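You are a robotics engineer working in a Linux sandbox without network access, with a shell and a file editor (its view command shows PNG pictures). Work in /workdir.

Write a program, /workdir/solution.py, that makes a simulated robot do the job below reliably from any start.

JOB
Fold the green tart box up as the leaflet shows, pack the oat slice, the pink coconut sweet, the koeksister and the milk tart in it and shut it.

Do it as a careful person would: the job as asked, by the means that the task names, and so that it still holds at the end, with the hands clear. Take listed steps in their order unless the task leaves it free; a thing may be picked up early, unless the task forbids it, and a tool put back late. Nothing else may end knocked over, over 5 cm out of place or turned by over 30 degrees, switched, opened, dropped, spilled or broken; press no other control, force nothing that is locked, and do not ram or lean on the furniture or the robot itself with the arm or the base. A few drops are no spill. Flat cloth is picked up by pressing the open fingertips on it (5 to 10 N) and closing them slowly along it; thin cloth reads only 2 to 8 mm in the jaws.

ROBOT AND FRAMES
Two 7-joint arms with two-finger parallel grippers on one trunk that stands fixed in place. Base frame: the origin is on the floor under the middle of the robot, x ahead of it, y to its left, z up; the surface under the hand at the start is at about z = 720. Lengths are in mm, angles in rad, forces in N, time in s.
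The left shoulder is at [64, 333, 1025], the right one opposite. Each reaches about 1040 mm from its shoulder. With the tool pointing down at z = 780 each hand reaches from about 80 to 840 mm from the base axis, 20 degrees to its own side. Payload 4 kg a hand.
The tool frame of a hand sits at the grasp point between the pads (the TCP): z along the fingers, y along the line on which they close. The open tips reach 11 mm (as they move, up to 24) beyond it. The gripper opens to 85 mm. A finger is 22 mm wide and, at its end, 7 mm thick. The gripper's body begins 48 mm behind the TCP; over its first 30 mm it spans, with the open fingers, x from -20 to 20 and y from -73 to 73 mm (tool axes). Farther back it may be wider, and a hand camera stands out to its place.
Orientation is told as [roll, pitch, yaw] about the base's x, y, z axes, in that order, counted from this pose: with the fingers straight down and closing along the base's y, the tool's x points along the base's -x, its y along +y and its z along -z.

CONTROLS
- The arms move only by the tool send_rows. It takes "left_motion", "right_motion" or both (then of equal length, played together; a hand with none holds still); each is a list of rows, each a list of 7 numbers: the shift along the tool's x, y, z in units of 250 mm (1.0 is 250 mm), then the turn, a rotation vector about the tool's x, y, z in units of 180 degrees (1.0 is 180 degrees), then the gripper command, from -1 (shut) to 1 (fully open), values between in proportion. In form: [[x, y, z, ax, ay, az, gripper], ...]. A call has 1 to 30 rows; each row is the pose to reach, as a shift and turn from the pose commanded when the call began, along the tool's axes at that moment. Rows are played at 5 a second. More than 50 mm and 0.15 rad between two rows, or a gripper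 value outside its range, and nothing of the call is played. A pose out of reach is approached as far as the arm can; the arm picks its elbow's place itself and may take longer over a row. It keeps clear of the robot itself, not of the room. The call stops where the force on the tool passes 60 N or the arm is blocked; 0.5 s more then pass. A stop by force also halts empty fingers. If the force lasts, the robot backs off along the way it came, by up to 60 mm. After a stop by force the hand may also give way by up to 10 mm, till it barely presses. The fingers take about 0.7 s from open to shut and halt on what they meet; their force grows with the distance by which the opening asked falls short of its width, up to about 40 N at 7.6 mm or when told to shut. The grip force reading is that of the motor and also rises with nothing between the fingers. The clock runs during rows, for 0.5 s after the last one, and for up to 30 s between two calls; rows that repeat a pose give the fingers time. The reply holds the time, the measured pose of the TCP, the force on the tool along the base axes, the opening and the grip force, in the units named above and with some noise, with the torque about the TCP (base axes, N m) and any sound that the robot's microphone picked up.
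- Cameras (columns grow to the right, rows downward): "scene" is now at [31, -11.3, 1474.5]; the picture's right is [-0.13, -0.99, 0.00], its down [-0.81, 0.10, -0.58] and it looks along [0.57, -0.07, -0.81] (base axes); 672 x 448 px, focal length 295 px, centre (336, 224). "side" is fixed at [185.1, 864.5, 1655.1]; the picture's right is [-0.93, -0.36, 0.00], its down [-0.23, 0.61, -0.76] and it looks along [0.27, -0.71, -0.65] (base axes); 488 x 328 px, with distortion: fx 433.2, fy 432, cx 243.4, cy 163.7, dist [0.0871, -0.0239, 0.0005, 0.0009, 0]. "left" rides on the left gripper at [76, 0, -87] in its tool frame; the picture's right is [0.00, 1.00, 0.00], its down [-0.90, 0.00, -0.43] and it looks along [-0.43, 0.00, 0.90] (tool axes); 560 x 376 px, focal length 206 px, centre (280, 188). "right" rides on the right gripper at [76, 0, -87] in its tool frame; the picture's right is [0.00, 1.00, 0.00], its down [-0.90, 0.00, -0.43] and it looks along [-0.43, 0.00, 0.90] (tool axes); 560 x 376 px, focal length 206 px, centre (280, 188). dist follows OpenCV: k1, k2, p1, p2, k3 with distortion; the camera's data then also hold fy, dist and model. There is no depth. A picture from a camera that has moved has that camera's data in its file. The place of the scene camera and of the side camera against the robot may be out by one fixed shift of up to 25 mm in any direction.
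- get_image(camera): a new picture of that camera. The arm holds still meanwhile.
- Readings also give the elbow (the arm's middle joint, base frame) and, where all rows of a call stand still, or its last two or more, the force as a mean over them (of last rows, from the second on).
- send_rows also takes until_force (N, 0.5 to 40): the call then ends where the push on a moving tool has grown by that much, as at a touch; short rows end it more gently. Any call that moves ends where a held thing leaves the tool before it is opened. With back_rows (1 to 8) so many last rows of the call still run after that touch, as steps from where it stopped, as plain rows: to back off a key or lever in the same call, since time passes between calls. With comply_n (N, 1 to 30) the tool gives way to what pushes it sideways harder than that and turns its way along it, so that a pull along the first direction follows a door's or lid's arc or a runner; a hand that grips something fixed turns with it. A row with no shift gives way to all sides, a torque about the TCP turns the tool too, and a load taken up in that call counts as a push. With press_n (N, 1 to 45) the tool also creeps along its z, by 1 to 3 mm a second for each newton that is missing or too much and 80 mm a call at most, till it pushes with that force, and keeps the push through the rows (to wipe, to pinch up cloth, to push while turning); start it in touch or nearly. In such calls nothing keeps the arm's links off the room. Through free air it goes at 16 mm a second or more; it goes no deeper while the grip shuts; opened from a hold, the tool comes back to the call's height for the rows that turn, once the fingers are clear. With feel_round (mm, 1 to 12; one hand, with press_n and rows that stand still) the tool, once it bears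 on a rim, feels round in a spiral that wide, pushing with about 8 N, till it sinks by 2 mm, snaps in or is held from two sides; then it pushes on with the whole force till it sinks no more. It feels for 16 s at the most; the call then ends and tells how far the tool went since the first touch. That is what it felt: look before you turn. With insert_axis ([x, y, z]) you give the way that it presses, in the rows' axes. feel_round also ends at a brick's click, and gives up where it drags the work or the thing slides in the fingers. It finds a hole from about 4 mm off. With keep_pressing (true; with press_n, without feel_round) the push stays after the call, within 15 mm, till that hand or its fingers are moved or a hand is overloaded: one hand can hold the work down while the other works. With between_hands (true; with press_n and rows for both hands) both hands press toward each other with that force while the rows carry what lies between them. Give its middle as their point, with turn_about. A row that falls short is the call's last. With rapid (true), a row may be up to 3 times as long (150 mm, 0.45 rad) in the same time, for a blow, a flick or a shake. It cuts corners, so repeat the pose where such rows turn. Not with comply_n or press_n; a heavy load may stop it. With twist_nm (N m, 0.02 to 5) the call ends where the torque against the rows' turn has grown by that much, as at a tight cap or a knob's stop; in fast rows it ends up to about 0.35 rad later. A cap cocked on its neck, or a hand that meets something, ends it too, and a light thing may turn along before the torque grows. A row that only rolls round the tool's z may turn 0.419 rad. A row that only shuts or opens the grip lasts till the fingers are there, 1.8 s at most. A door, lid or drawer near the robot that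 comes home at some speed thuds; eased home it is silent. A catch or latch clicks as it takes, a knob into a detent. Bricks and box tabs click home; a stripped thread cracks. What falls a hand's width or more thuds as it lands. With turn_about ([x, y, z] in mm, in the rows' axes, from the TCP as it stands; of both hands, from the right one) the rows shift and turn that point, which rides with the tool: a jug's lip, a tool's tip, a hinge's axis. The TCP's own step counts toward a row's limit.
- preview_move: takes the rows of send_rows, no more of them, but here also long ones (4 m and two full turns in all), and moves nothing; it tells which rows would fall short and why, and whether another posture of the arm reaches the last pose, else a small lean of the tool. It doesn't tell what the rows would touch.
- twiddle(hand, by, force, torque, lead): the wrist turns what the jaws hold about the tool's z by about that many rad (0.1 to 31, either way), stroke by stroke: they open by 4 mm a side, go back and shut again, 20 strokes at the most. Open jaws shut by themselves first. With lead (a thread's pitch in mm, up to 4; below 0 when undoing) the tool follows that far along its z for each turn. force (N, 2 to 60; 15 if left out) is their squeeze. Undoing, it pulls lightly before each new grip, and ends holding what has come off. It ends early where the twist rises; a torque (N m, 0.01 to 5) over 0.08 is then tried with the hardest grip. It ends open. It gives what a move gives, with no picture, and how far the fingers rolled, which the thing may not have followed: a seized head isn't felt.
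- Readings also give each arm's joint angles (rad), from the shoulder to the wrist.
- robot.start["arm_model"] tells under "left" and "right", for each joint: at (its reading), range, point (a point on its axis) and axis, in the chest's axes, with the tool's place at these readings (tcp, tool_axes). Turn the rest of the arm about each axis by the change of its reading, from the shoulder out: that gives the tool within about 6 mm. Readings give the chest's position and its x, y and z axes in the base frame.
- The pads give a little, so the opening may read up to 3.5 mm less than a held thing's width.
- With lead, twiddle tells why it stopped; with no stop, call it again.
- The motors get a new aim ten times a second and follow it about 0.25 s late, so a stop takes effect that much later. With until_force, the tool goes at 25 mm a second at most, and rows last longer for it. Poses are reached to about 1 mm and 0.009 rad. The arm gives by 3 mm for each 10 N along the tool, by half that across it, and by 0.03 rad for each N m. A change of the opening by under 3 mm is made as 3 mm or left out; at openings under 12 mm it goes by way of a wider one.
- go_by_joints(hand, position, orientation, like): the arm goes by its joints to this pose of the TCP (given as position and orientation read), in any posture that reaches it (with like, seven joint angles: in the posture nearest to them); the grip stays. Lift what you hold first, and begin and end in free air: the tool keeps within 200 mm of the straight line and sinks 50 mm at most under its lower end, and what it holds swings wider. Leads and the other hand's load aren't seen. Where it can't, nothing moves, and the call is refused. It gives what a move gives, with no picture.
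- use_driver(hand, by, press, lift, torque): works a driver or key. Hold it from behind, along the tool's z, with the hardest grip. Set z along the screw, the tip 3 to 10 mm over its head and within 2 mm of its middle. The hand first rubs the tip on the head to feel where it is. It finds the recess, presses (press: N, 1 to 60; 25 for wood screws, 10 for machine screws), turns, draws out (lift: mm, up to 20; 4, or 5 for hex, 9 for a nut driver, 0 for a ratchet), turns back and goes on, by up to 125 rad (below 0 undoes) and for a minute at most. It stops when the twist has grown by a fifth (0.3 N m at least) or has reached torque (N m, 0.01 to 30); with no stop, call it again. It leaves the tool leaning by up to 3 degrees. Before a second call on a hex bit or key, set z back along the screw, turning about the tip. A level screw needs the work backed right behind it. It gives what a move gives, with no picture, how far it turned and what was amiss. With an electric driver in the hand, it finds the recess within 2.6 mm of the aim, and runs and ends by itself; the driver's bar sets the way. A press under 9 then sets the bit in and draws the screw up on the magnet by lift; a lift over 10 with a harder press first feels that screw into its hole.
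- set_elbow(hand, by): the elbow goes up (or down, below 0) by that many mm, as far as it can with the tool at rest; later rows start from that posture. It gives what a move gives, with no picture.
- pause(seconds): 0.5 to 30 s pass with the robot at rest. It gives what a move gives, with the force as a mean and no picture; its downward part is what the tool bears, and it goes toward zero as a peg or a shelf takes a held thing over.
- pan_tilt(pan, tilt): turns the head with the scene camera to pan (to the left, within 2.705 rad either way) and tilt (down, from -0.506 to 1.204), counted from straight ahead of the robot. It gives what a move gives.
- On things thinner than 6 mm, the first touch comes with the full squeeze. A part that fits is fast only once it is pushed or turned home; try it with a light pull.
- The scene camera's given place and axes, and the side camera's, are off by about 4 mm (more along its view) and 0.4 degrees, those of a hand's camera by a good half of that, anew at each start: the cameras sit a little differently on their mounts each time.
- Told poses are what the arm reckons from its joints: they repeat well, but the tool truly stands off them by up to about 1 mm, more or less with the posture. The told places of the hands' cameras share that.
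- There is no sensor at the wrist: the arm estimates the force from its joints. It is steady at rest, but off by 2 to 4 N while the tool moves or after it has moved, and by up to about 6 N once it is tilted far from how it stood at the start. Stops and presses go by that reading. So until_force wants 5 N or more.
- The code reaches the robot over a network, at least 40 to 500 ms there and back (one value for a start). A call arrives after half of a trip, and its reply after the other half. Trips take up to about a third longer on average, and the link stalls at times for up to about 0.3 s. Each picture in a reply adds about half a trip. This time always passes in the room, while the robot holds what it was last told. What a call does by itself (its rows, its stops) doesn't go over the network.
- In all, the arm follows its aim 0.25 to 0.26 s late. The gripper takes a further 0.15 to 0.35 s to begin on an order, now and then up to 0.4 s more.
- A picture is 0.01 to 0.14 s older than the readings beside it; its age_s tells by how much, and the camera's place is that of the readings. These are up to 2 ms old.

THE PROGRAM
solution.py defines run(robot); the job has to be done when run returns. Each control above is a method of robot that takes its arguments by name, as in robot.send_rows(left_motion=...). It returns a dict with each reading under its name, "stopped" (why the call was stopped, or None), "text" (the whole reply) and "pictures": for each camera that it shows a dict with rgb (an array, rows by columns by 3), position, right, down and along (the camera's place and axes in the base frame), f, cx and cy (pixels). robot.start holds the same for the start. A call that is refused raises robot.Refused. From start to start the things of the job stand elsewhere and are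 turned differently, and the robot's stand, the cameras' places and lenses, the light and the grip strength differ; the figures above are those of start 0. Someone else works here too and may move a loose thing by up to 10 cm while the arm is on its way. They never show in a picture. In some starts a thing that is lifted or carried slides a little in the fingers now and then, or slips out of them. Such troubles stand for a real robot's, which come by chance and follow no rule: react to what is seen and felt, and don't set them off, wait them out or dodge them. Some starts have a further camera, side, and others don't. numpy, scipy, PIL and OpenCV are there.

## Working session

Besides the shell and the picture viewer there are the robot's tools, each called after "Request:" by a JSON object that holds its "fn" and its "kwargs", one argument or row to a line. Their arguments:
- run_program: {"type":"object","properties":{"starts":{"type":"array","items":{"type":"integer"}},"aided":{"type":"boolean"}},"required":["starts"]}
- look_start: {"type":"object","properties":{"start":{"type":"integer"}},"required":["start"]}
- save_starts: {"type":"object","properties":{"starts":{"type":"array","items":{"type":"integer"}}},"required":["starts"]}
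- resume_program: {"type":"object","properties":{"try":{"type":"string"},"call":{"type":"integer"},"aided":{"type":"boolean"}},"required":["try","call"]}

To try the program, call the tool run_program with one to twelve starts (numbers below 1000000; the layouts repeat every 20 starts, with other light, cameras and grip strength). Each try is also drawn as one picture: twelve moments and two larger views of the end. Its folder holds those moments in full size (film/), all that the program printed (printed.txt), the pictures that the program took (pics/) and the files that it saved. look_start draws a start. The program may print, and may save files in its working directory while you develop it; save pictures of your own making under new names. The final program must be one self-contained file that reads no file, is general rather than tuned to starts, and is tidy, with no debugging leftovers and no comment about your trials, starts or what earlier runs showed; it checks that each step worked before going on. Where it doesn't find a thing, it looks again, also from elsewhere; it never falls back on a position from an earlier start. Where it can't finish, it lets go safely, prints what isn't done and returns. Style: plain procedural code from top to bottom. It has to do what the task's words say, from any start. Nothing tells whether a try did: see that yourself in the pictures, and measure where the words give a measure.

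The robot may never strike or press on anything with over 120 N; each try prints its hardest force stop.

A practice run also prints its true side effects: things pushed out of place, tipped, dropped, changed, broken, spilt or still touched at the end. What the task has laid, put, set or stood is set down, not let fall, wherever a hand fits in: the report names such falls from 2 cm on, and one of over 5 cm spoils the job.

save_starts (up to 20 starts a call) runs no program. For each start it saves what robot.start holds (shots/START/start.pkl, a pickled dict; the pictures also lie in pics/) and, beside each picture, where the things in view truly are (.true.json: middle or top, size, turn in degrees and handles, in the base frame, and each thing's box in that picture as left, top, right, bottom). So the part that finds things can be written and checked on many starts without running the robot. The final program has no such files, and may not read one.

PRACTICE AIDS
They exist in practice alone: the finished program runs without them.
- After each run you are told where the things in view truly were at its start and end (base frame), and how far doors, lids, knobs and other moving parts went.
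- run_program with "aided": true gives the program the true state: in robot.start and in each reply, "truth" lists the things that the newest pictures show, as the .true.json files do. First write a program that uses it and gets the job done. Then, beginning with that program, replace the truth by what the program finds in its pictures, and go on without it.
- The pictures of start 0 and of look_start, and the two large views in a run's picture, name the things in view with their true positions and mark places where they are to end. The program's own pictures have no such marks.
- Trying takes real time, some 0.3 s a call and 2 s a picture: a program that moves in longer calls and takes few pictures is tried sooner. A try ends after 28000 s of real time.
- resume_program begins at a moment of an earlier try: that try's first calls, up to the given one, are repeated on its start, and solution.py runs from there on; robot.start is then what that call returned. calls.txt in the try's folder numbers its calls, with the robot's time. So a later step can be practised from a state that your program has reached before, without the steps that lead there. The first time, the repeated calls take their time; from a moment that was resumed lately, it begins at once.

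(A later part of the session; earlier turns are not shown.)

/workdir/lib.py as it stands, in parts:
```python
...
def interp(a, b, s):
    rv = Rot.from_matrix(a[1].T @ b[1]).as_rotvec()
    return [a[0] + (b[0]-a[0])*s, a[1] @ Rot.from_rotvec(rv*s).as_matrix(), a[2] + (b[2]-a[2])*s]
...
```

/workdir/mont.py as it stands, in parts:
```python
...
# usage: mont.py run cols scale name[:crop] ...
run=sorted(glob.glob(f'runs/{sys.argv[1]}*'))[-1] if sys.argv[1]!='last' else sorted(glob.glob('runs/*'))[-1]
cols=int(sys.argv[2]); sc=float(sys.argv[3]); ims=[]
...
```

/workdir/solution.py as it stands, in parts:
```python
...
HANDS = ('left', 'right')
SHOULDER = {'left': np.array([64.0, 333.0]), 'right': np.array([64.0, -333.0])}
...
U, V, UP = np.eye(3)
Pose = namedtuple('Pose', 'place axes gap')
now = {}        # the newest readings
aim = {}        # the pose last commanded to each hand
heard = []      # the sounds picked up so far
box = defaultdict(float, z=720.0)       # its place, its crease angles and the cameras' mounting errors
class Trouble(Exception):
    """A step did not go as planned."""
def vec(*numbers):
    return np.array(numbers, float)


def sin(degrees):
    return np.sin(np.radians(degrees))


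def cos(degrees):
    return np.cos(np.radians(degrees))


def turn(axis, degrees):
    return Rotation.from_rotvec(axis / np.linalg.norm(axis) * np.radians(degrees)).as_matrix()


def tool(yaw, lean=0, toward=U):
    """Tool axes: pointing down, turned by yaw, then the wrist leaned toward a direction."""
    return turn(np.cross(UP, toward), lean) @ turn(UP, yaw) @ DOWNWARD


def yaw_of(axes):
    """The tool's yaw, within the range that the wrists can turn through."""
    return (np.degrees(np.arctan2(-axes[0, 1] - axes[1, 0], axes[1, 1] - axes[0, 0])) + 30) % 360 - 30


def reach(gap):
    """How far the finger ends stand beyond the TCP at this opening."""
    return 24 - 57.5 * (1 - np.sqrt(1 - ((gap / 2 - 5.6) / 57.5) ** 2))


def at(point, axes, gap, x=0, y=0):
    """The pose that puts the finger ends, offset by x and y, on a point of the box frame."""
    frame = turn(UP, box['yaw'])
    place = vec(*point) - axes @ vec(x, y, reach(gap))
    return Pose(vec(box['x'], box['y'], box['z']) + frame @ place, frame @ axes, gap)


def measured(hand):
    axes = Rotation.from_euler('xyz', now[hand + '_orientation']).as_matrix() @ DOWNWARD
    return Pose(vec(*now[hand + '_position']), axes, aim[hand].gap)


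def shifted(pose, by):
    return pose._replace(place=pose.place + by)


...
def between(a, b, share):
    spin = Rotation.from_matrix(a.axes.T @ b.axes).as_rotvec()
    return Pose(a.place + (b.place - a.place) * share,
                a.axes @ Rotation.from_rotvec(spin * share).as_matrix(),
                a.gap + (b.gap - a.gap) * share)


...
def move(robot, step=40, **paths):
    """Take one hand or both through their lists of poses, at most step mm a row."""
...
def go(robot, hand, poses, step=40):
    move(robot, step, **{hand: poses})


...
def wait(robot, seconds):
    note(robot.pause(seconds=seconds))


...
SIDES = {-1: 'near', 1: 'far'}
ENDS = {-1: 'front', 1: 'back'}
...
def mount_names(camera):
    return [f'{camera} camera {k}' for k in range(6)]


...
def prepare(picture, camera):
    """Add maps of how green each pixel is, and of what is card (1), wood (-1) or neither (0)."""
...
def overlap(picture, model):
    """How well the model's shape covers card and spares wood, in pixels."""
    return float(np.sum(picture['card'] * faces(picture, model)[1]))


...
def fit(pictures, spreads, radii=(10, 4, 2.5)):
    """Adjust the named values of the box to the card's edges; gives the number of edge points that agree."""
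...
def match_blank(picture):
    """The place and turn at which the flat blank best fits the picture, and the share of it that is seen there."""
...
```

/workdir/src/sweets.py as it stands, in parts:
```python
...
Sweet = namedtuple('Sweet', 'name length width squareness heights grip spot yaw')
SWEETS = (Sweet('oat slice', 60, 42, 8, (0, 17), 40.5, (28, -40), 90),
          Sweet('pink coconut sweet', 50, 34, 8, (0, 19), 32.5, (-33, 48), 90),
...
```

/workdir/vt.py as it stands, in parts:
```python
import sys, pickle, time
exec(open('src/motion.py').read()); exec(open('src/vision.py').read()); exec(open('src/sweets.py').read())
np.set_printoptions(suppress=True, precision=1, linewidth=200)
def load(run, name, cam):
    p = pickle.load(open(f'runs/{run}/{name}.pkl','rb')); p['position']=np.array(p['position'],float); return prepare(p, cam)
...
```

```bash
cd /workdir; cut -c1-170 runs/023_start17/printed.txt | head -12 | sed 's/| l [^|]*|//'; for r in 024 025 026; do echo "### $r"; sed -n '/^def run0\?(robot/,$p' runs/${r}_start17/solution.py | head -32 | cut -c1-200; cut -c1-190 runs/${r}_start17/printed.txt | sed 's/box [0-9,-]* y-*[0-9]* t[0-9]*//; s/[lr]fe=[0-9]* //g' | tail -12; done
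```

```text
[265] pushed  r 0,-160,2 F1,-13,2 w85.6 box 602,-29,721 y-1 t0 fw=-0 iw=-0 lfe=85 ls=84 rfe=85 rs=82 wt=-0
[274] 58  r 1,-136,58 F-2,-12,10 w85.6 box 602,-28,721 y-1 t0 fw=-0 iw=47 lfe=85 ls=84 rfe=85 rs=82 wt=16
[277] under  r -1,-154,28 F-1,-2,-0 w85.2 box 602,-28,721 y-1 t0 fw=0 iw=20 lfe=85 ls=84 rfe=85 rs=82 wt=5
[283] 30  r -1,-115,80 F-2,-3,-4 w85.2 box 602,-28,721 y-1 t0 fw=33 iw=30 lfe=85 ls=84 rfe=85 rs=82 wt=11
[294] wall up  r 0,-55,83 F-1,-5,1 w40.4 box 602,-28,721 y-1 t0 fw=91 iw=35 lfe=96 ls=83 rfe=94 rs=81 wt=14
[298] free  r 0,-175,116 F2,-2,-0 box 602,-28,721 y-1 t0 fw=51 iw=20 lfe=88 ls=83 rfe=88 rs=81 wt=5
[302] ready  r -0,-151,73 F-2,-5,4 box 602,-28,721 y-1 t0 fw=23 iw=56 lfe=88 ls=83 rfe=88 rs=81 wt=17
[306] tipped  r -1,-73,73 F0,-2,1 box 602,-28,721 y-1 t0 fw=73 iw=73 lfe=88 ls=83 rfe=88 rs=81 wt=14
[316] ridge  r -1,-61,45 F-0,0,0 box 602,-28,721 y-1 t0 fw=86 iw=111 lfe=89 ls=86 rfe=89 rs=86 wt=15
[326] iw  r -0,-37,30 F-0,-4,-3 box 602,-28,721 y-1 t0 fw=50 iw=64 lfe=88 ls=84 rfe=88 rs=82 wt=5
[330] free  r -0,-119,124 F-1,-1,-1 box 602,-28,721 y-1 t0 fw=50 iw=64 lfe=88 ls=84 rfe=88 rs=82 wt=5
[334] ready  r -0,-149,61 F1,-2,-1 w53.2 box 602,-28,721 y-1 t0 fw=50 iw=64 lfe=88 ls=84 rfe=88 rs=82 wt=5
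### 024
def run0(robot):
    init(robot); truth_box(); CMD['right'][2] = 0; CMD['left'][2] = 0
    KEYS[:] = 'fw wt iw ls rs lfe rfe'.split()
    st('begin')
    crease_top(robot); roll_front(robot)
    rise(robot, 'left', 20)
    snap(robot, 'right', 's3'); st('end')
def run(robot):
    try: run0(robot)
    except Halt: snap(robot, 'scene', 'halt'); st('HALT')
[294] begin | l 1,35,7 F-1,3,31 | r 0,-56,81 F-1,-5,1 w40.4  fw=91 iw=35 ls=83 rs=81 wt=14
  ! [298] stopped in row 12 (left hand): the force on the tool passed its limit at 70 N (the readings are from after the stop); the commanded pose is now the measured one 
[298] HALT | l -5,30,28 F-4,1,8 | r 12,-149,103 F4,-0,-1 w24.4  fw=58 iw=3 ls=83 rs=81 wt=6
### 025
def run0(robot):
    init(robot); truth_box(); CMD['right'][2] = 0; CMD['left'][2] = 0
    KEYS[:] = 'fw wt iw ls rs lfe rfe'.split()
    st('begin')
    crease_top(robot); roll_front(robot)
    rise(robot, 'left', 20)
    snap(robot, 'right', 's3'); st('end')
def run(robot):
    try: run0(robot)
    except Halt: snap(robot, 'scene', 'halt'); st('HALT')
[306] tipped | l 1,35,7 F-1,3,31 | r -0,-97,67 F1,-6,-1  fw=92 iw=26 ls=83 rs=81 wt=11
[316] ridge | l 1,35,7 F-0,2,30 | r 0,-83,58 F-8,-6,24  fw=97 iw=29 ls=77 rs=76 wt=48
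[326] iw | l 1,35,7 F0,3,30 | r 6,-69,57 F-9,-22,41  fw=98 iw=31 ls=79 rs=79 wt=50
[330] free | l 1,36,7 F-1,4,31 | r -0,-140,117 F-1,-1,-2  fw=56 iw=20 ls=78 rs=78 wt=27
[334] ready | l 1,36,7 F-1,4,31 | r -0,-149,60 F-0,-1,-0 w53.2  fw=56 iw=20 ls=78 rs=78 wt=27
[337] tipped | l 1,36,7 F-1,4,31 | r -0,-100,53 F-2,-2,-2 w50.4  fw=90 iw=23 ls=78 rs=78 wt=33
[341] level | l 1,36,7 F-0,3,30 | r -0,-79,50 F-6,-3,18 w40.8  fw=91 iw=65 ls=80 rs=80 wt=28
[346] down | l 1,35,8 F1,3,30 | r 0,-83,41 F-12,-3,34 w34.8  fw=89 iw=102 ls=83 rs=83 wt=26
[349] 14 | l 1,36,7 F1,3,30 | r 0,-87,40 F-14,-5,40 w22.8  fw=90 iw=110 ls=86 rs=86 wt=42
[351] 9 | l 1,36,7 F-0,4,31 | r 2,-93,23 F-1,-2,9 w9.2  fw=90 iw=120 ls=88 rs=88 wt=59
[355] off | l 1,36,7 F-0,3,31 | r -1,-92,110 F1,1,-1 w30.0  fw=57 iw=68 ls=84 rs=82 wt=31
[356] end | l -0,36,8 F5,-1,12 | r -0,-92,109 F1,1,-1 w30.0  fw=56 iw=68 ls=84 rs=82 wt=31
### 026
def run0(robot):
    init(robot); truth_box(); CMD['right'][2] = 9; CMD['left'][2] = 0
    KEYS[:] = 'fw wt iw ls rs lfe rfe'.split()
    st('begin')
    assert abs(btip('right')[2] - 22) < 6
    go(robot, 'right', [P((0, -92.5, 22), tool(0), 13)]*5); st('light')
    go(robot, 'right', [P((-40, -92.5, 22), tool(0, 12, (-1, 0, 0)), 13)], step=4); st('slid')
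    p = CMD['left'][0]
    go(robot, 'left', [(p + UP*5,), (p + UP*80,)], step=10); st('left up')
    R = tool(180, 20, (0, 1, 0))
    travel(robot, 'left', P((60, -92, 66), R, 0), height=85); st('over ridge')
    for z in (56, 50, 45, 40, 36):
        go(robot, 'left', [P((60 - 0.3*(57 - z), -92 + 0.15*(57 - z), z), R, 0)], step=1.5); st(f'z {z}')
    go(robot, 'right', [(None, None, 0)]*6); st('shut')
    snap(robot, 'left', 's1')
    go(robot, 'left', [P((60, -92, 60), R, 0), P((60, -60, 100), R, 0)], step=6); st('left off')
    go(robot, 'right', [(None, None, 30)]*5 + [P((-40, -92.5, 110), tool(0), 30)], step=15)
    snap(robot, 'right', 's3'); st('end')
def run(robot):
    try: run0(robot)
    except Halt: snap(robot, 'scene', 'halt'); st('HALT')
[352] begin | l 1,35,7 F-0,3,31 | r 1,-93,23 F-1,-2,9 w9.2  fw=90 iw=120 ls=88 rs=88 wt=59
[354] light | l 1,35,7 F-1,4,31 | r -3,-91,15 F2,0,0 w13.6  fw=90 iw=119 ls=88 rs=88 wt=55
[357] slid | l 1,35,7 F-1,3,31 | r -42,-91,15 F4,1,-3 w13.6  fw=90 iw=121 ls=88 rs=88 wt=52
[360] left up | l -5,38,64 F0,1,-1 | r -42,-93,15 F1,-3,-1 w14.0  fw=90 iw=120 ls=88 rs=88 wt=52
[364] over ridge | l 55,-92,57 F-6,5,19 | r -42,-93,15 F2,-3,-2 w14.0  fw=90 iw=117 ls=88 rs=88 wt=56
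[367] z 56 | l 55,-93,56 F-8,7,28 | r -42,-93,15 F3,-4,-3 w14.0  fw=89 iw=103 ls=88 rs=88 wt=71
[368] z 50 | l 56,-93,55 F-8,7,34 | r -42,-93,15 F4,-4,-3 w14.0  fw=89 iw=103 ls=88 rs=88 wt=71
[370] z 45 | l 56,-93,55 F-6,8,38 | r -42,-93,15 F3,-4,-3 w14.0  fw=89 iw=103 ls=88 rs=88 wt=71
  ! [372] stopped in row 4 (left hand): the arm was blocked; the commanded pose is now the measured one 
[372] HALT | l 57,-93,57 F-0,0,4 | r -43,-93,14 F3,-4,-1 w14.0  fw=90 iw=104 ls=88 rs=88 wt=69
```

```bash
cd /workdir; python3 - <<'EOF'
import re
s=open('src/sweets.py').read()
a=s.index("SWEETS = ("); b=s.index("BOARD =")
s=s[:a]+"""SWEETS = (Sweet('oat slice', 60.5, 42, 12, (3, 17), 40.5, (28, -39), 90),
          Sweet('pink coconut sweet', 51, 35, 12, (1, 19), 32.5, (-33, 51), 90),
          Sweet('koeksister', 92, 27, 3, (13, 13), 26.3, (-34, -24), 90),
          Sweet('milk tart', 58, 58, 2, (20, 20), 53.6, (21, 37), 180))
"""+s[b:]
open('src/sweets.py','w').write(s)
EOF
cat > src/stages.py <<'EOF'


# ---------------------------------------------------------------- getting about, holding and looking

PARKS = {'left': ((0, 270, 300), 270), 'right': ((0, -200, 180), 90)}       # out of the way, facing the box


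def above(pose, height):
    """The pose, raised if need be till the finger ends are that high over the table."""
    return shifted(pose, UP * max(0, box['z'] + height - (pose.place + 24 * pose.axes[:, 2])[2]))


def travel(robot, hand, pose, height=110):
    """Rise, cross over and come down to the pose; a wide turn is made with the fingers straight down."""
    start, end = above(aim[hand], height), above(pose, height)
    yaws = yaw_of(start.axes), yaw_of(end.axes)
    turns = [between(start, end, share)._replace(axes=tool(np.interp(share, (0, 1), yaws)))
             for share in (1 / 3, 2 / 3) if abs(yaws[1] - yaws[0]) > 80]
    go(robot, hand, [start, *turns, end])
    if end.place[2] > pose.place[2]:
        go(robot, hand, [pose], 20)


def park(robot, hand):
    point, yaw = PARKS[hand]
    travel(robot, hand, at(point, tool(yaw), 85))
    note(robot.set_elbow(hand=hand, by=200))


def pad_at(point, axes, gap, side):
    """The pose that puts the end of one pad on the point: the pad that stands toward the given side."""
    return at(point, axes, gap, y=gap / 2 * np.sign(axes[:, 1] @ side))


def bear_down(robot, hand, touch, depth):
    """Aim that far below a touching pose, so that the arm's own give makes the push. Gives the push."""
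    inward = SHOULDER[hand] - touch.place[:2]
    go(robot, hand, [touch, shifted(touch, depth * vec(*0.38 * inward / np.linalg.norm(inward), -1))], 4)
    return now[hand + '_contact_force'][2]


def ease_off(robot, hand):
    pose = measured(hand)
    go(robot, hand, [pose, shifted(pose, 12 * UP)], 5)


def inspect(robot, creases={}):
    """Measure the box's place, and each of the given creases within its range of angles."""
    pictures = [look(robot, camera) for camera in ('scene', *HANDS)]
    for name, angles in creases.items():
        box[name] = max(angles, key=lambda angle: sum(overlap(picture, box | {name: angle}) for picture in pictures))
    fit(pictures, dict(x=4, y=4, yaw=1.5) | dict.fromkeys(creases, 10))


def hold_floor(robot, hand, u, v, axes, depth):
    touch = at((u, v, 4), axes, 0)
    travel(robot, hand, shifted(touch, 11 * UP))
    if bear_down(robot, hand, touch, depth) < 12:
        raise Trouble('the floor of the box is not under the fingers')
    inspect(robot)


def survey(robot):
    """Find the flat blank, and set the cameras right on it."""
    move(robot, left=[at((500, 330, 220), tool(30), 85)], right=[at((560, -330, 220), tool(30), 85)])
    for hand in HANDS:
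        note(robot.set_elbow(hand=hand, by=200))
    for pan, tilt in ((0, 0.95), (0.5, 0.95), (-0.5, 0.95), (0, 0.7)):
        note(robot.pan_tilt(pan=pan, tilt=tilt))
        scene = look(robot, 'scene')
        share, x, y, yaw = match_blank(scene)
        if share > 0.7:
            break
    else:
        raise Trouble('the flat box is not to be seen')
    box.update(x=x, y=y, yaw=yaw)
    pictures = []
    for hand, views in (('left', ((0, 200, 30), (100, 120, 120), (220, 200, 210))),
                        ('right', ((-100, 200, 30), (60, 120, 120), (-20, 200, 210)))):
        for v, height, yaw in views:
            travel(robot, hand, at((0, v, height), tool(yaw), 85))
            pictures.append(look(robot, hand))
        park(robot, hand)
    place = dict(x=30, y=30, yaw=5)
    fit(pictures, place, (30, 16, 8))
    mounts = {name: spread for hand in HANDS for name, spread in zip(mount_names(hand), [0.8] * 3 + [0.08] * 3)}
    if fit(pictures, place | mounts, (8, 4, 2.5)) < 400:
        raise Trouble('the outline of the flat box is unclear')
    fit([scene], dict(zip(mount_names('scene'), [12] * 3 + [0.15] * 3)), (14, 6, 2.5))


# ---------------------------------------------------------------- leaflet steps 2 and 3: sides and ears

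def bend_side(robot, hand, holder, su, v):
    """Lift a flat side by its edge, get the pad behind it and press it well over, against its spring."""
    out = su * U

    def pad(r, height, gap=85, lean=3.5):
        return pad_at(vec(0, v, height) + (92 + r) * out, tool(90, lean, out), gap, out)

    def arc(angles):
        return [pad(40 * cos(a) + 1.5 * sin(a), 1.5 + 40 * sin(a) - 1.5 * cos(a), 30, 3.5 if su > 0 else 15)
                for a in angles]

    rest = aim[holder]
    braced = shifted(rest, turn(UP, box['yaw']) @ out * 5)
    travel(robot, hand, pad(58, 10))
    move(robot, 2.5, **{hand: [pad(58, -3.5), pad(51, -3.5), pad(38, -3)], holder: [rest, rest, braced]})
    go(robot, hand, [pad(51 * cos(a) - 13, 51 * sin(a) - a / 10) for a in (5, 15, 25, 35, 42)], 2)
    move(robot, 6, **{hand: [pad(38, 32), pad(56, 23), pad(56, 5)], holder: [rest]})
    go(robot, hand, [pad(47, 5), pad(42, 13), pad(31.6, 24.5), pad(21.4, 32.6)], 3)
    go(robot, hand, arc(np.linspace(85, 149, 12)), 5)
    wait(robot, 12)
    go(robot, hand, arc(np.linspace(149, 90, 5)) + [pad(30, 44, 30), pad(30, 76, 30)], 10)


def fold_side(robot, su):
    name = SIDES[su] + ' side'
    if su > 0:
        hand, holder, v = 'right', 'left', -50
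        hold_floor(robot, holder, -40, -35, tool(0, 15, vec(-0.5, 1, 0)), 20)
    else:
        hand, holder, v = 'left', 'right', 0
        hold_floor(robot, holder, 45, -10, tool(180, 15, vec(0.5, -1, 0)), 23)
    for _ in range(3):
        bend_side(robot, hand, holder, su, v)
        park(robot, hand)
        inspect(robot, {name: range(0, 100, 7)})
        if box[name] > 74:
            break
    else:
        raise Trouble(f'the {name} does not stand up')
    ease_off(robot, holder)
    park(robot, holder)


def bend_ear(robot, hand, su, sv):
    """Pinch an ear and swing it well in. Tells whether the jaws had it."""
    def pinch(angle, gap=0, out=0, height=24):
        point = vec(su * (92 + out - 42 * sin(angle)), sv * (93 + 42 * cos(angle)), height)
        return at(point, tool(180 + su * sv * (angle - 90)), gap)

    travel(robot, hand, pinch(0, 50, 6))
    go(robot, hand, [pinch(0, 30, 3), pinch(0, 10), pinch(0), pinch(0)], 2)
    if now[hand + '_gripper_width'] < 1.5:
        go(robot, hand, [pinch(0, 50)] * 4)
        return False
    go(robot, hand, [pinch(angle) for angle in np.linspace(0, 150, 21)[1:]], 10)
    wait(robot, 4)
    go(robot, hand, [pinch(angle) for angle in np.linspace(150, 85, 10)] + [pinch(85, 10)] + [pinch(85, 20)] * 3
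       + [pinch(85, 20, height=45), pinch(85, 20, height=85)], 15)
    return True


def fold_ears(robot, sv):
    hand, holder = HANDS[::sv]
    if sv > 0:
        hold_floor(robot, holder, 0, -55, tool(90, 20, -V), 18)
    else:
        hold_floor(robot, holder, 0, 35, tool(270, 25, V), 20)
    ears = {su: f'{side} {ENDS[sv]} ear' for su, side in SIDES.items()}
    for _ in range(3):
        for su, name in ears.items():
            if box[name] < 45:
                bend_ear(robot, hand, su, sv)
        park(robot, hand)
        inspect(robot, dict.fromkeys(ears.values(), (0, 85)))
        if min(box[name] for name in ears.values()) > 65:
            break
    else:
        raise Trouble(f'the {ENDS[sv]} ears are not folded in')
    if sv > 0:
        ease_off(robot, holder)
        park(robot, holder)


# ---------------------------------------------------------------- leaflet steps 4 and 5: the front wall

def raise_front(robot):
    """Lift the inner wall by its edge, get the pad under it, stand the front wall up and tip the inner wall over."""
    def pad(v, height, lean=3.5, gap=85):
        return pad_at((0, v, height), tool(0, lean, -V), gap, -V)

    def edge(angle, push, lean=3.5, up=0):
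        return pad(-150.5 - 52.5 * cos(angle) + push, 52.5 * sin(angle) + up, lean)

    def behind(front, inner, lean, gap=85, s=28):
        return pad(-96.5 - 54 * cos(front) - s * cos(front + inner) - 1.5 * sin(front + inner),
                   1.5 + 54 * sin(front) + s * sin(front + inner) - 1.5 * cos(front + inner), lean, gap)

    travel(robot, 'right', edge(0, -6, up=10))
    go(robot, 'right', [edge(0, -6, up=-3.5), edge(0, 0, up=-3.5), edge(0, 11, up=-3)], 2.5)
    go(robot, 'right', [edge(angle, 11, lean, -angle / 10)
                        for angle, lean in ((5, 3.5), (15, 5), (25, 10), (35, 15), (45, 20), (58, 20))], 2)
    go(robot, 'right', [edge(58, 0, 20, -6), pad(-207, 30, 25), pad(-205, 14, 30), pad(-190, 4.5, 33)], 6)
    go(robot, 'right', [pad(-178, 12, 35), behind(0, 50, 35), behind(15, 50, 35), behind(30, 50, 35)], 3)
    go(robot, 'right', [behind(45, 50, 35, 60), behind(60, 50, 30, 40), behind(75, 50, 25, 40),
                        behind(92, 50, 20, 40)], 4)
    st('wall up')
    go(robot, 'right', [behind(92, 70, 18, 35, 32), behind(92, 90, 15, 30, 36), behind(90, 110, 12, 30, 38),
                        behind(88, 128, 10, 30, 38)], 3)
    wait(robot, 6)
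    st('tipped')
    go(robot, 'right', [behind(90, 100, 12, 30, 36), pad(-75, 78, 15, 30), pad(-105, 105, 20, 30),
                        pad(-170, 125, 25, 30)], 8)
    st('free')


def roll_front(robot):
    """Back the front wall with one finger and roll the inner wall down against it with the other."""
    def jaws(outer, inner):
        span, middle = vec(*inner) - outer, (vec(*inner) + outer) / 2
        return at((0, *middle), tool(0, np.degrees(np.arctan2(span[1], span[0])), -V), np.linalg.norm(span))

    go(robot, 'right', [jaws((-185, 85), (-144, 119)), jaws((-170, 44), (-129, 78))], 15)
    go(robot, 'right', [jaws((-145, 38), (-104, 72)), jaws((-120, 38), (-80, 69))], 6)
    go(robot, 'right', [jaws((-98.5, 38), (-68, 61)), jaws((-98.5, 32), (-64, 46))], 2.5)
    st('level')
    go(robot, 'right', [jaws((-98.5, 23), (-66, 30)), jaws((-98.5, 18), (-75, 20))], 1.5)
    st('down')
    go(robot, 'right', [jaws((-98.5, 16), (-84, 16))] * 5, 1.5)
    st('14')
    go(robot, 'right', [jaws((-98.5, 16), (-87, 16))] * 5, 1.5)
    st('11')
EOF
cat > src/dev.py <<'EOF'


# ---------------------------------------------------------------- dev only
import pickle
np.set_printoptions(suppress=True, precision=1, linewidth=200)
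KEYS = []
_note = note
CALLS = [0]
def note(reply):
    CALLS[0] += 1
    if CALLS[0] > 1500: raise SystemExit('watchdog')
    ex = [l for l in reply['text'].split('\n') if not l.startswith(('t:', 'left_', 'right_', 'chest', 'head', 'left joints', 'right joints')) and 'as much as was asked' not in l and 'so far' not in l and not l.endswith('can: row 1')]
    if 'pictures' in reply and reply['pictures']: ex = []
    if ex: print(f"  ! #{CALLS[0]}", ' / '.join(ex).replace('; the commanded pose is now the measured one', '').replace('out of reach, approached as far as the arm can', 'OOR')[:160])
    if reply.get('right_elbow', (0, 0))[1] < -385: print('  ELBOW', CALLS[0], reply['right_elbow'])
    return _note(reply)
def truth(name):
    for o in now.get('truth', []):
        if o['name'] == name: return o
ABBR = {'near side': 'ls', 'far side': 'rs', 'near front ear': 'lfe', 'near back ear': 'lbe', 'far front ear': 'rfe', 'far back ear': 'rbe', 'front': 'fw', 'ridge': 'wt', 'inner': 'iw', 'back': 'bw', 'lid': 'l', 'near wing': 'llw', 'far wing': 'rlw', 'flap': 'lf'}
def tangles():
    return {''.join(w[0] for w in o['name'].split()[3:]): o['now'] for o in now.get('truth', []) if 'now' in o and 'tart box' in o['name']}
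def ang(keys=None):
    return ' '.join(f'{k}={v:.0f}' for k, v in sorted(tangles().items()) if (k in keys if keys else abs(v) > 1.5))
QUIET = [False]
def st(tag='', hands=HANDS):
    if QUIET[0]: return
    s = tag
    for h in hands:
        m = measured(h); t = turn(UP, -box['yaw']) @ (m.place + m.axes[:, 2]*reach(m.gap) - vec(box['x'], box['y'], box['z']))
        if t[2] > 170 and abs(m.gap - 85) < 1: continue
        s += f" | {h[0]} " + ','.join(f'{x:.0f}' for x in t) + ' F' + ','.join(f'{x:.0f}' for x in now[h+'_contact_force']) + (f" w{now[h+'_gripper_width']}" if now[h+'_gripper_width'] > 0.5 else '')
    print(f"#{CALLS[0]}", s, ang(KEYS))
def look(robot, camera):
    rep = note(robot.get_image(camera=camera)); pic = rep['pictures'][camera]
    pickle.dump(dict(pic, truth=rep.get('truth'), box=dict(box)), open(f'p{CALLS[0]:03d}_{camera}.pkl', 'wb'))
    return prepare(pic, camera)
def snap(robot, cam, name):
    pic = look(robot, cam); cv2.imwrite(name + '.png', pic['rgb'][:, :, ::-1]); return pic
def report(names=()):
    o = truth('green tart box'); t = tangles()
    print(f"#{CALLS[0]} seen {box['x']:.1f},{box['y']:.1f},{box['yaw']:.1f}", f"({o['centre'][0]:.0f},{o['centre'][1]:.0f},{o['yaw']:.0f})" if o else '', *(f"{ABBR[n]} {box[n]:.0f}({t.get(ABBR[n], float('nan')):.0f})" for n in names))
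_inspect = inspect
def inspect(robot, creases={}):
    r = _inspect(robot, creases)
    if creases or not QUIET[0]: report(creases)
    return r
def mark(name):
    pickle.dump(dict(calls=CALLS[0], aim={h: tuple(aim[h]) for h in HANDS}, box=dict(box), heard=list(heard), now={k: v for k, v in now.items() if k not in ('pictures', 'truth')}), open(f'mark_{name}.pkl', 'wb'))
    print(f'== {name} #{CALLS[0]} t{now["t"]:.0f}')
def restore(robot, state):
    now.update(state['now']); now.update(robot.start); CALLS[0] = state['calls']; box.update(state['box']); heard[:] = state['heard']
    for h in HANDS: aim[h] = Pose(np.array(state['aim'][h][0]), np.array(state['aim'][h][1]), state['aim'][h][2])
def init(robot):
    now.update(robot.start)
    for hand in HANDS:
        aim[hand] = Pose(None, None, min(85.0, now[hand + '_gripper_width']))
        aim[hand] = measured(hand)
def run(robot):
    try:
        if 'STATE' in globals(): restore(robot, STATE)
        else: init(robot)
        body(robot)
    except Trouble as e:
        QUIET[0] = False; print('TROUBLE', e); st('at trouble'); snap(robot, 'scene', 'trouble')
EOF
cat > mk.sh <<'EOF'
# usage: sh mk.sh [RUN MARK]  -> solution.py (dev build); with RUN MARK embeds that saved state for a resume
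cat $(for f in motion vision sweets stages lid pack; do [ -f src/$f.py ] && echo src/$f.py; done) src/dev.py body.py > solution.py
if [ -n "$2" ]; then python3 - "$1" "$2" >> solution.py <<'PY'
import sys, pickle, glob, numpy as np
run = sorted(glob.glob(f'runs/{sys.argv[1]}*'))[-1]
s = pickle.load(open(f'{run}/mark_{sys.argv[2]}.pkl', 'rb'))
def plain(x):
    if isinstance(x, dict): return {k: plain(v) for k, v in x.items()}
    if isinstance(x, (list, tuple, np.ndarray)): return [plain(v) for v in x]
    return x.item() if isinstance(x, np.generic) else x
print('STATE =', repr(plain(s))); print(run, 'call', s['calls'], file=sys.stderr)
PY
fi
python3 -m py_compile solution.py
EOF
cat > body.py <<'EOF'
def body(robot):
    survey(robot); report(); print({c: [round(float(box[k]), 2) for k in mount_names(c)] for c in ('scene', *HANDS)}); mark('surveyed')
    for su in (1, -1): fold_side(robot, su)
    mark('sides')
    for sv in (1, -1): fold_ears(robot, sv)
    mark('ears')
    KEYS[:] = 'fw wt iw ls rs'.split()
    raise_front(robot); mark('raised')
    roll_front(robot); mark('rolled')
EOF
sh mk.sh
```

```text
(no output)
```

Request:
{"fn": "run_program", "kwargs": {
  "starts": [1,6],
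  "aided": true
}}

```text
start 1: the program ran to its end; ended at 367 s after 138 calls; force stops 0; side effects: tart box is still touched; tart box front is still touched; tart box inner is still touched; picture: runs/052_start1/film.png
truly, at the start (base frame, mm): green tart box middle [600.0, -29.0, 721.0], turned 0.0 degrees; oat slice middle [566.0, -347.0, 739.0], turned -105.0 degrees; green tart box inside top [600.0, -27.0, 723.0], turned 0.0 degrees; pink coconut sweet middle [501.0, -335.0, 740.0], turned -93.0 degrees; koeksister middle [629.0, -359.0, 740.0], turned -96.0 degrees; milk tart middle [697.0, -372.0, 740.0], turned -100.0 degrees; green tart box left side middle [483.0, -29.0, 721.0], turned to 0.0 degrees (shut 90.0, open 0.0); green tart box left back ear middle [483.0, 93.0, 721.0], turned to 0.0 degrees (shut 90.0, open 0.0); green tart box left front ear middle [483.0, -151.0, 721.0], turned to -0.0 degrees (shut 90.0, open 0.0); cake board middle [601.0, -354.0, 725.0], turned -100.0 degrees; green tart box left lid wing middle [493.0, 214.0, 721.0], turned to 0.0 degrees (shut 90.0, open 0.0); green tart box back wall middle [600.0, 94.0, 721.0], turned to -0.0 degrees (shut 90.0, open 0.0); green tart box front wall middle [600.0, -151.0, 721.0], turned to -0.0 degrees (shut 90.0, open 0.0); green tart box wall top middle [600.0, -180.0, 721.0], turned to -0.0 degrees (shut 90.0, open 0.0); green tart box lid middle [600.0, 211.0, 721.0], turned to 0.0 degrees (shut 90.0, open 0.0); green tart box inner wall middle [600.0, -208.0, 721.0], turned to 0.0 degrees (shut 90.0, open 0.0)
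truly, at the end (base frame, mm): green tart box middle [601.0, -30.0, 721.0], turned -1.0 degrees; oat slice middle [566.0, -347.0, 739.0], turned -105.0 degrees; green tart box inside top [601.0, -28.0, 723.0], turned -1.0 degrees; pink coconut sweet middle [501.0, -335.0, 740.0], turned -93.0 degrees; koeksister middle [629.0, -359.0, 740.0], turned -96.0 degrees; milk tart middle [697.0, -372.0, 740.0], turned -100.0 degrees; green tart box wall top middle [600.0, -131.0, 775.0], turned to 26.2 degrees (shut 90.0, open 0.0); green tart box inner wall middle [600.0, -105.0, 775.0], turned to 79.7 degrees (shut 90.0, open 0.0); green tart box front wall middle [600.0, -129.0, 747.0], turned to 83.0 degrees (shut 90.0, open 0.0); green tart box right front ear middle [666.0, -125.0, 751.0], turned to 88.2 degrees (shut 90.0, open 0.0); green tart box left front ear middle [534.0, -123.0, 751.0], turned to 88.2 degrees (shut 90.0, open 0.0); green tart box back wall middle [602.0, 93.0, 721.0], turned to 0.0 degrees (shut 90.0, open 0.0); green tart box left back ear middle [535.0, 66.0, 751.0], turned to 86.2 degrees (shut 90.0, open 0.0); green tart box right back ear middle [669.0, 65.0, 751.0], turned to 85.3 degrees (shut 90.0, open 0.0); green tart box right side middle [696.0, -31.0, 747.0], turned to 81.5 degrees (shut 90.0, open 0.0); green tart box left side middle [506.0, -29.0, 747.0], turned to 81.5 degrees (shut 90.0, open 0.0)
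truly, parts that move: green tart box left side turns from 90 (shut) to 0 (open) degrees: 0 at the start, 0 to 139 on the way, 81.5 at the end; green tart box left back ear turns from 90 (shut) to 0 (open) degrees: 0 at the start, -9.1 to 150.5 on the way, 86.2 at the end; green tart box left front ear turns from 90 (shut) to 0 (open) degrees: -0 at the start, -9.1 to 150.9 on the way, 88.2 at the end; green tart box left lid wing turns from 90 (shut) to 0 (open) degrees: 0 at the start, 0 to 0 on the way, 0 at the end; green tart box back wall turns from 90 (shut) to 0 (open) degrees: -0 at the start, -0 to -0 on the way, 0 at the end; green tart box front wall turns from 90 (shut) to 0 (open) degrees: -0 at the start, -0 to 98.2 on the way, 83 at the end; green tart box wall top turns from 90 (shut) to 0 (open) degrees: -0 at the start, -0 to 38.2 on the way, 26.2 at the end; green tart box lid turns from 90 (shut) to 0 (open) degrees: 0 at the start, 0 to 0 on the way, -0 at the end
#23 seen 600.4,-28.9,0.5 (600,-29,0)
{'scene': [18.98, 9.94, -3.13, -0.05, -0.01, 0.38], 'left': [-1.18, 2.27, 1.76, -0.13, -0.14, 0.34], 'right': [-1.34, 3.66, -2.34, -0.21, 0.12, 0.71]}
== surveyed #23 t38
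#30 seen 599.5,-31.5,0.6 (600,-29,0)
#44 seen 598.4,-32.4,0.1 (599,-30,0) rs 83(81)
#54 seen 597.8,-31.1,-0.1 (599,-30,0)
#68 seen 599.3,-31.1,-0.1 (600,-30,-1) ls 84(83)
== sides #71 t178
#77 seen 599.3,-30.9,-0.3 (600,-30,-1)
#94 seen 599.3,-31.1,-0.2 (600,-30,0) lbe 86(86) rbe 80(85)
#103 seen 598.9,-30.8,-0.1 (600,-30,0)
#120 seen 599.3,-30.9,-0.2 (600,-30,-1) lfe 85(86) rfe 92(85)
== ears #120 t294
#128 wall up | l 2,36,7 F-2,3,33 | r 0,-57,81 F2,-3,4 w41.2 fw=92 iw=29 ls=82 rs=80 wt=14
#130 tipped | l 2,36,7 F-1,2,32 | r 1,-51,55 F-7,-4,29 w33.2 fw=97 iw=45 ls=78 rs=78 wt=38
  ! #131 stopped in row 5 (right hand): the held thing left the tool
#132 free | l 2,36,8 F-3,4,35 | r -0,-158,131 F2,1,1 w29.2 fw=56 iw=23 ls=77 rs=78 wt=19
== raised #132 t342
#135 level | l 3,36,8 F-2,3,34 | r 0,-80,50 F-3,1,18 w41.6 fw=90 iw=71 ls=79 rs=79 wt=21
#136 down | l 3,36,8 F-2,3,35 | r 2,-88,24 F-0,-1,8 w41.2 fw=83 iw=73 ls=81 rs=81 wt=27
#137 14 | l 3,36,8 F-2,3,34 | r 2,-90,23 F0,0,9 w40.0 fw=84 iw=80 ls=81 rs=81 wt=25
#138 11 | l 3,36,8 F-2,3,34 | r 2,-91,22 F2,2,9 w40.0 fw=83 iw=80 ls=82 rs=82 wt=26
== rolled #138 t367

start 6: the program ran to its end; ended at 407 s after 138 calls; force stops 0; side effects: tart box is still touched; tart box inner is still touched; picture: runs/052_start6/film.png
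truly, at the start (base frame, mm): green tart box middle [600.0, -29.0, 721.0], turned 0.0 degrees; oat slice middle [556.0, -327.0, 739.0], turned -96.0 degrees; green tart box inside top [600.0, -27.0, 723.0], turned 0.0 degrees; pink coconut sweet middle [490.0, -325.0, 740.0], turned -84.0 degrees; koeksister middle [620.0, -328.0, 740.0], turned -87.0 degrees; milk tart middle [690.0, -330.0, 740.0], turned -91.0 degrees; green tart box left back ear middle [483.0, 93.0, 721.0], turned to 0.0 degrees (shut 90.0, open 0.0); green tart box left side middle [483.0, -29.0, 721.0], turned to 0.0 degrees (shut 90.0, open 0.0); cake board middle [592.0, -328.0, 725.0], turned -91.0 degrees; green tart box left lid wing middle [493.0, 214.0, 721.0], turned to 0.0 degrees (shut 90.0, open 0.0); green tart box left front ear middle [483.0, -151.0, 721.0], turned to -0.0 degrees (shut 90.0, open 0.0); green tart box back wall middle [600.0, 94.0, 721.0], turned to -0.0 degrees (shut 90.0, open 0.0); green tart box lid middle [600.0, 211.0, 721.0], turned to 0.0 degrees (shut 90.0, open 0.0); green tart box front wall middle [600.0, -151.0, 721.0], turned to -0.0 degrees (shut 90.0, open 0.0); green tart box inner wall middle [600.0, -208.0, 721.0], turned to 0.0 degrees (shut 90.0, open 0.0); right curtain middle [257.0, -535.0, 1430.0], slid to 480.9 (shut 0.0, open 566.0)
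truly, at the end (base frame, mm): green tart box middle [602.0, -28.0, 721.0], turned -1.0 degrees; oat slice middle [556.0, -327.0, 739.0], turned -96.0 degrees; green tart box inside top [602.0, -26.0, 723.0], turned -1.0 degrees; pink coconut sweet middle [490.0, -325.0, 740.0], turned -84.0 degrees; koeksister middle [620.0, -328.0, 740.0], turned -87.0 degrees; milk tart middle [690.0, -330.0, 740.0], turned -91.0 degrees; green tart box inner wall middle [601.0, -110.0, 776.0], turned to 80.2 degrees (shut 90.0, open 0.0); green tart box front wall middle [601.0, -131.0, 746.0], turned to 76.6 degrees (shut 90.0, open 0.0); green tart box wall top middle [601.0, -136.0, 775.0], turned to 27.7 degrees (shut 90.0, open 0.0); green tart box right front ear middle [667.0, -124.0, 751.0], turned to 87.1 degrees (shut 90.0, open 0.0); green tart box left front ear middle [535.0, -122.0, 751.0], turned to 87.1 degrees (shut 90.0, open 0.0); green tart box back wall middle [603.0, 94.0, 721.0], turned to 0.0 degrees (shut 90.0, open 0.0); green tart box right back ear middle [669.0, 67.0, 750.0], turned to 84.9 degrees (shut 90.0, open 0.0); green tart box left back ear middle [536.0, 68.0, 750.0], turned to 85.0 degrees (shut 90.0, open 0.0); green tart box right side middle [697.0, -29.0, 747.0], turned to 82.7 degrees (shut 90.0, open 0.0); green tart box left side middle [507.0, -27.0, 747.0], turned to 82.7 degrees (shut 90.0, open 0.0)
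truly, parts that move: green tart box left back ear turns from 90 (shut) to 0 (open) degrees: 0 at the start, -9.6 to 150.4 on the way, 85 at the end; green tart box left side turns from 90 (shut) to 0 (open) degrees: 0 at the start, 0 to 139.2 on the way, 82.7 at the end; green tart box left lid wing turns from 90 (shut) to 0 (open) degrees: 0 at the start, 0 to 0 on the way, 0 at the end; green tart box left front ear turns from 90 (shut) to 0 (open) degrees: -0 at the start, -9.6 to 149.4 on the way, 87.1 at the end; green tart box back wall turns from 90 (shut) to 0 (open) degrees: -0 at the start, -0 to -0 on the way, 0 at the end; green tart box lid turns from 90 (shut) to 0 (open) degrees: 0 at the start, 0 to 0 on the way, -0 at the end; green tart box front wall turns from 90 (shut) to 0 (open) degrees: -0 at the start, -0 to 95.7 on the way, 76.6 at the end; green tart box inner wall turns from 90 (shut) to 0 (open) degrees: 0 at the start, 0 to 81.1 on the way, 80.2 at the end
#23 seen 600.2,-28.7,-0.4 (600,-29,0)
{'scene': [-28.33, -2.35, 1.04, -0.39, 0.0, -0.45], 'left': [1.19, 1.62, 2.04, -0.02, 0.27, -0.11], 'right': [-2.07, -0.98, 2.2, -0.01, 0.22, -0.47]}
== surveyed #23 t45
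#30 seen 600.7,-29.2,-0.5 (600,-29,0)
#44 seen 599.7,-29.6,-0.7 (599,-30,0) rs 79(81)
#54 seen 599.0,-28.3,-0.7 (599,-29,0)
#68 seen 599.8,-28.0,-0.8 (600,-30,0) ls 82(83)
== sides #71 t199
#77 seen 599.7,-27.8,-0.8 (600,-29,0)
#94 seen 600.3,-27.7,-0.8 (600,-29,0) lbe 87(85) rbe 86(85)
#103 seen 602.1,-27.8,-1.0 (600,-29,0)
#120 seen 603.0,-27.7,-1.0 (601,-29,-1) lfe 83(85) rfe 86(86)
== ears #120 t327
#128 wall up | l -1,36,8 F-1,2,28 | r 1,-57,80 F-0,-4,2 w41.1 fw=92 iw=36 ls=82 rs=80 wt=13
#130 tipped | l -1,36,8 F-0,1,28 | r 3,-47,50 F-1,2,20 w33.6 fw=95 iw=57 ls=81 rs=81 wt=33
  ! #131 stopped in row 5 (right hand): the held thing left the tool
#132 free | l -0,36,8 F-3,3,34 | r 0,-157,130 F1,2,0 w28.8 fw=54 iw=31 ls=81 rs=81 wt=16
== raised #132 t379
#135 level | l -0,36,8 F-2,2,33 | r 2,-78,49 F-2,0,15 w41.7 fw=93 iw=58 ls=81 rs=81 wt=33
#136 down | l -0,36,8 F-3,2,34 | r 1,-82,23 F2,5,7 w56.1 fw=80 iw=81 ls=82 rs=82 wt=27
#137 14 | l -0,36,8 F-3,2,34 | r 1,-88,18 F1,2,5 w58.5 fw=78 iw=80 ls=82 rs=82 wt=27
#138 11 | l -0,36,8 F-2,2,34 | r 1,-91,18 F2,2,6 w59.1 fw=77 iw=80 ls=83 rs=83 wt=28
== rolled #138 t406
```

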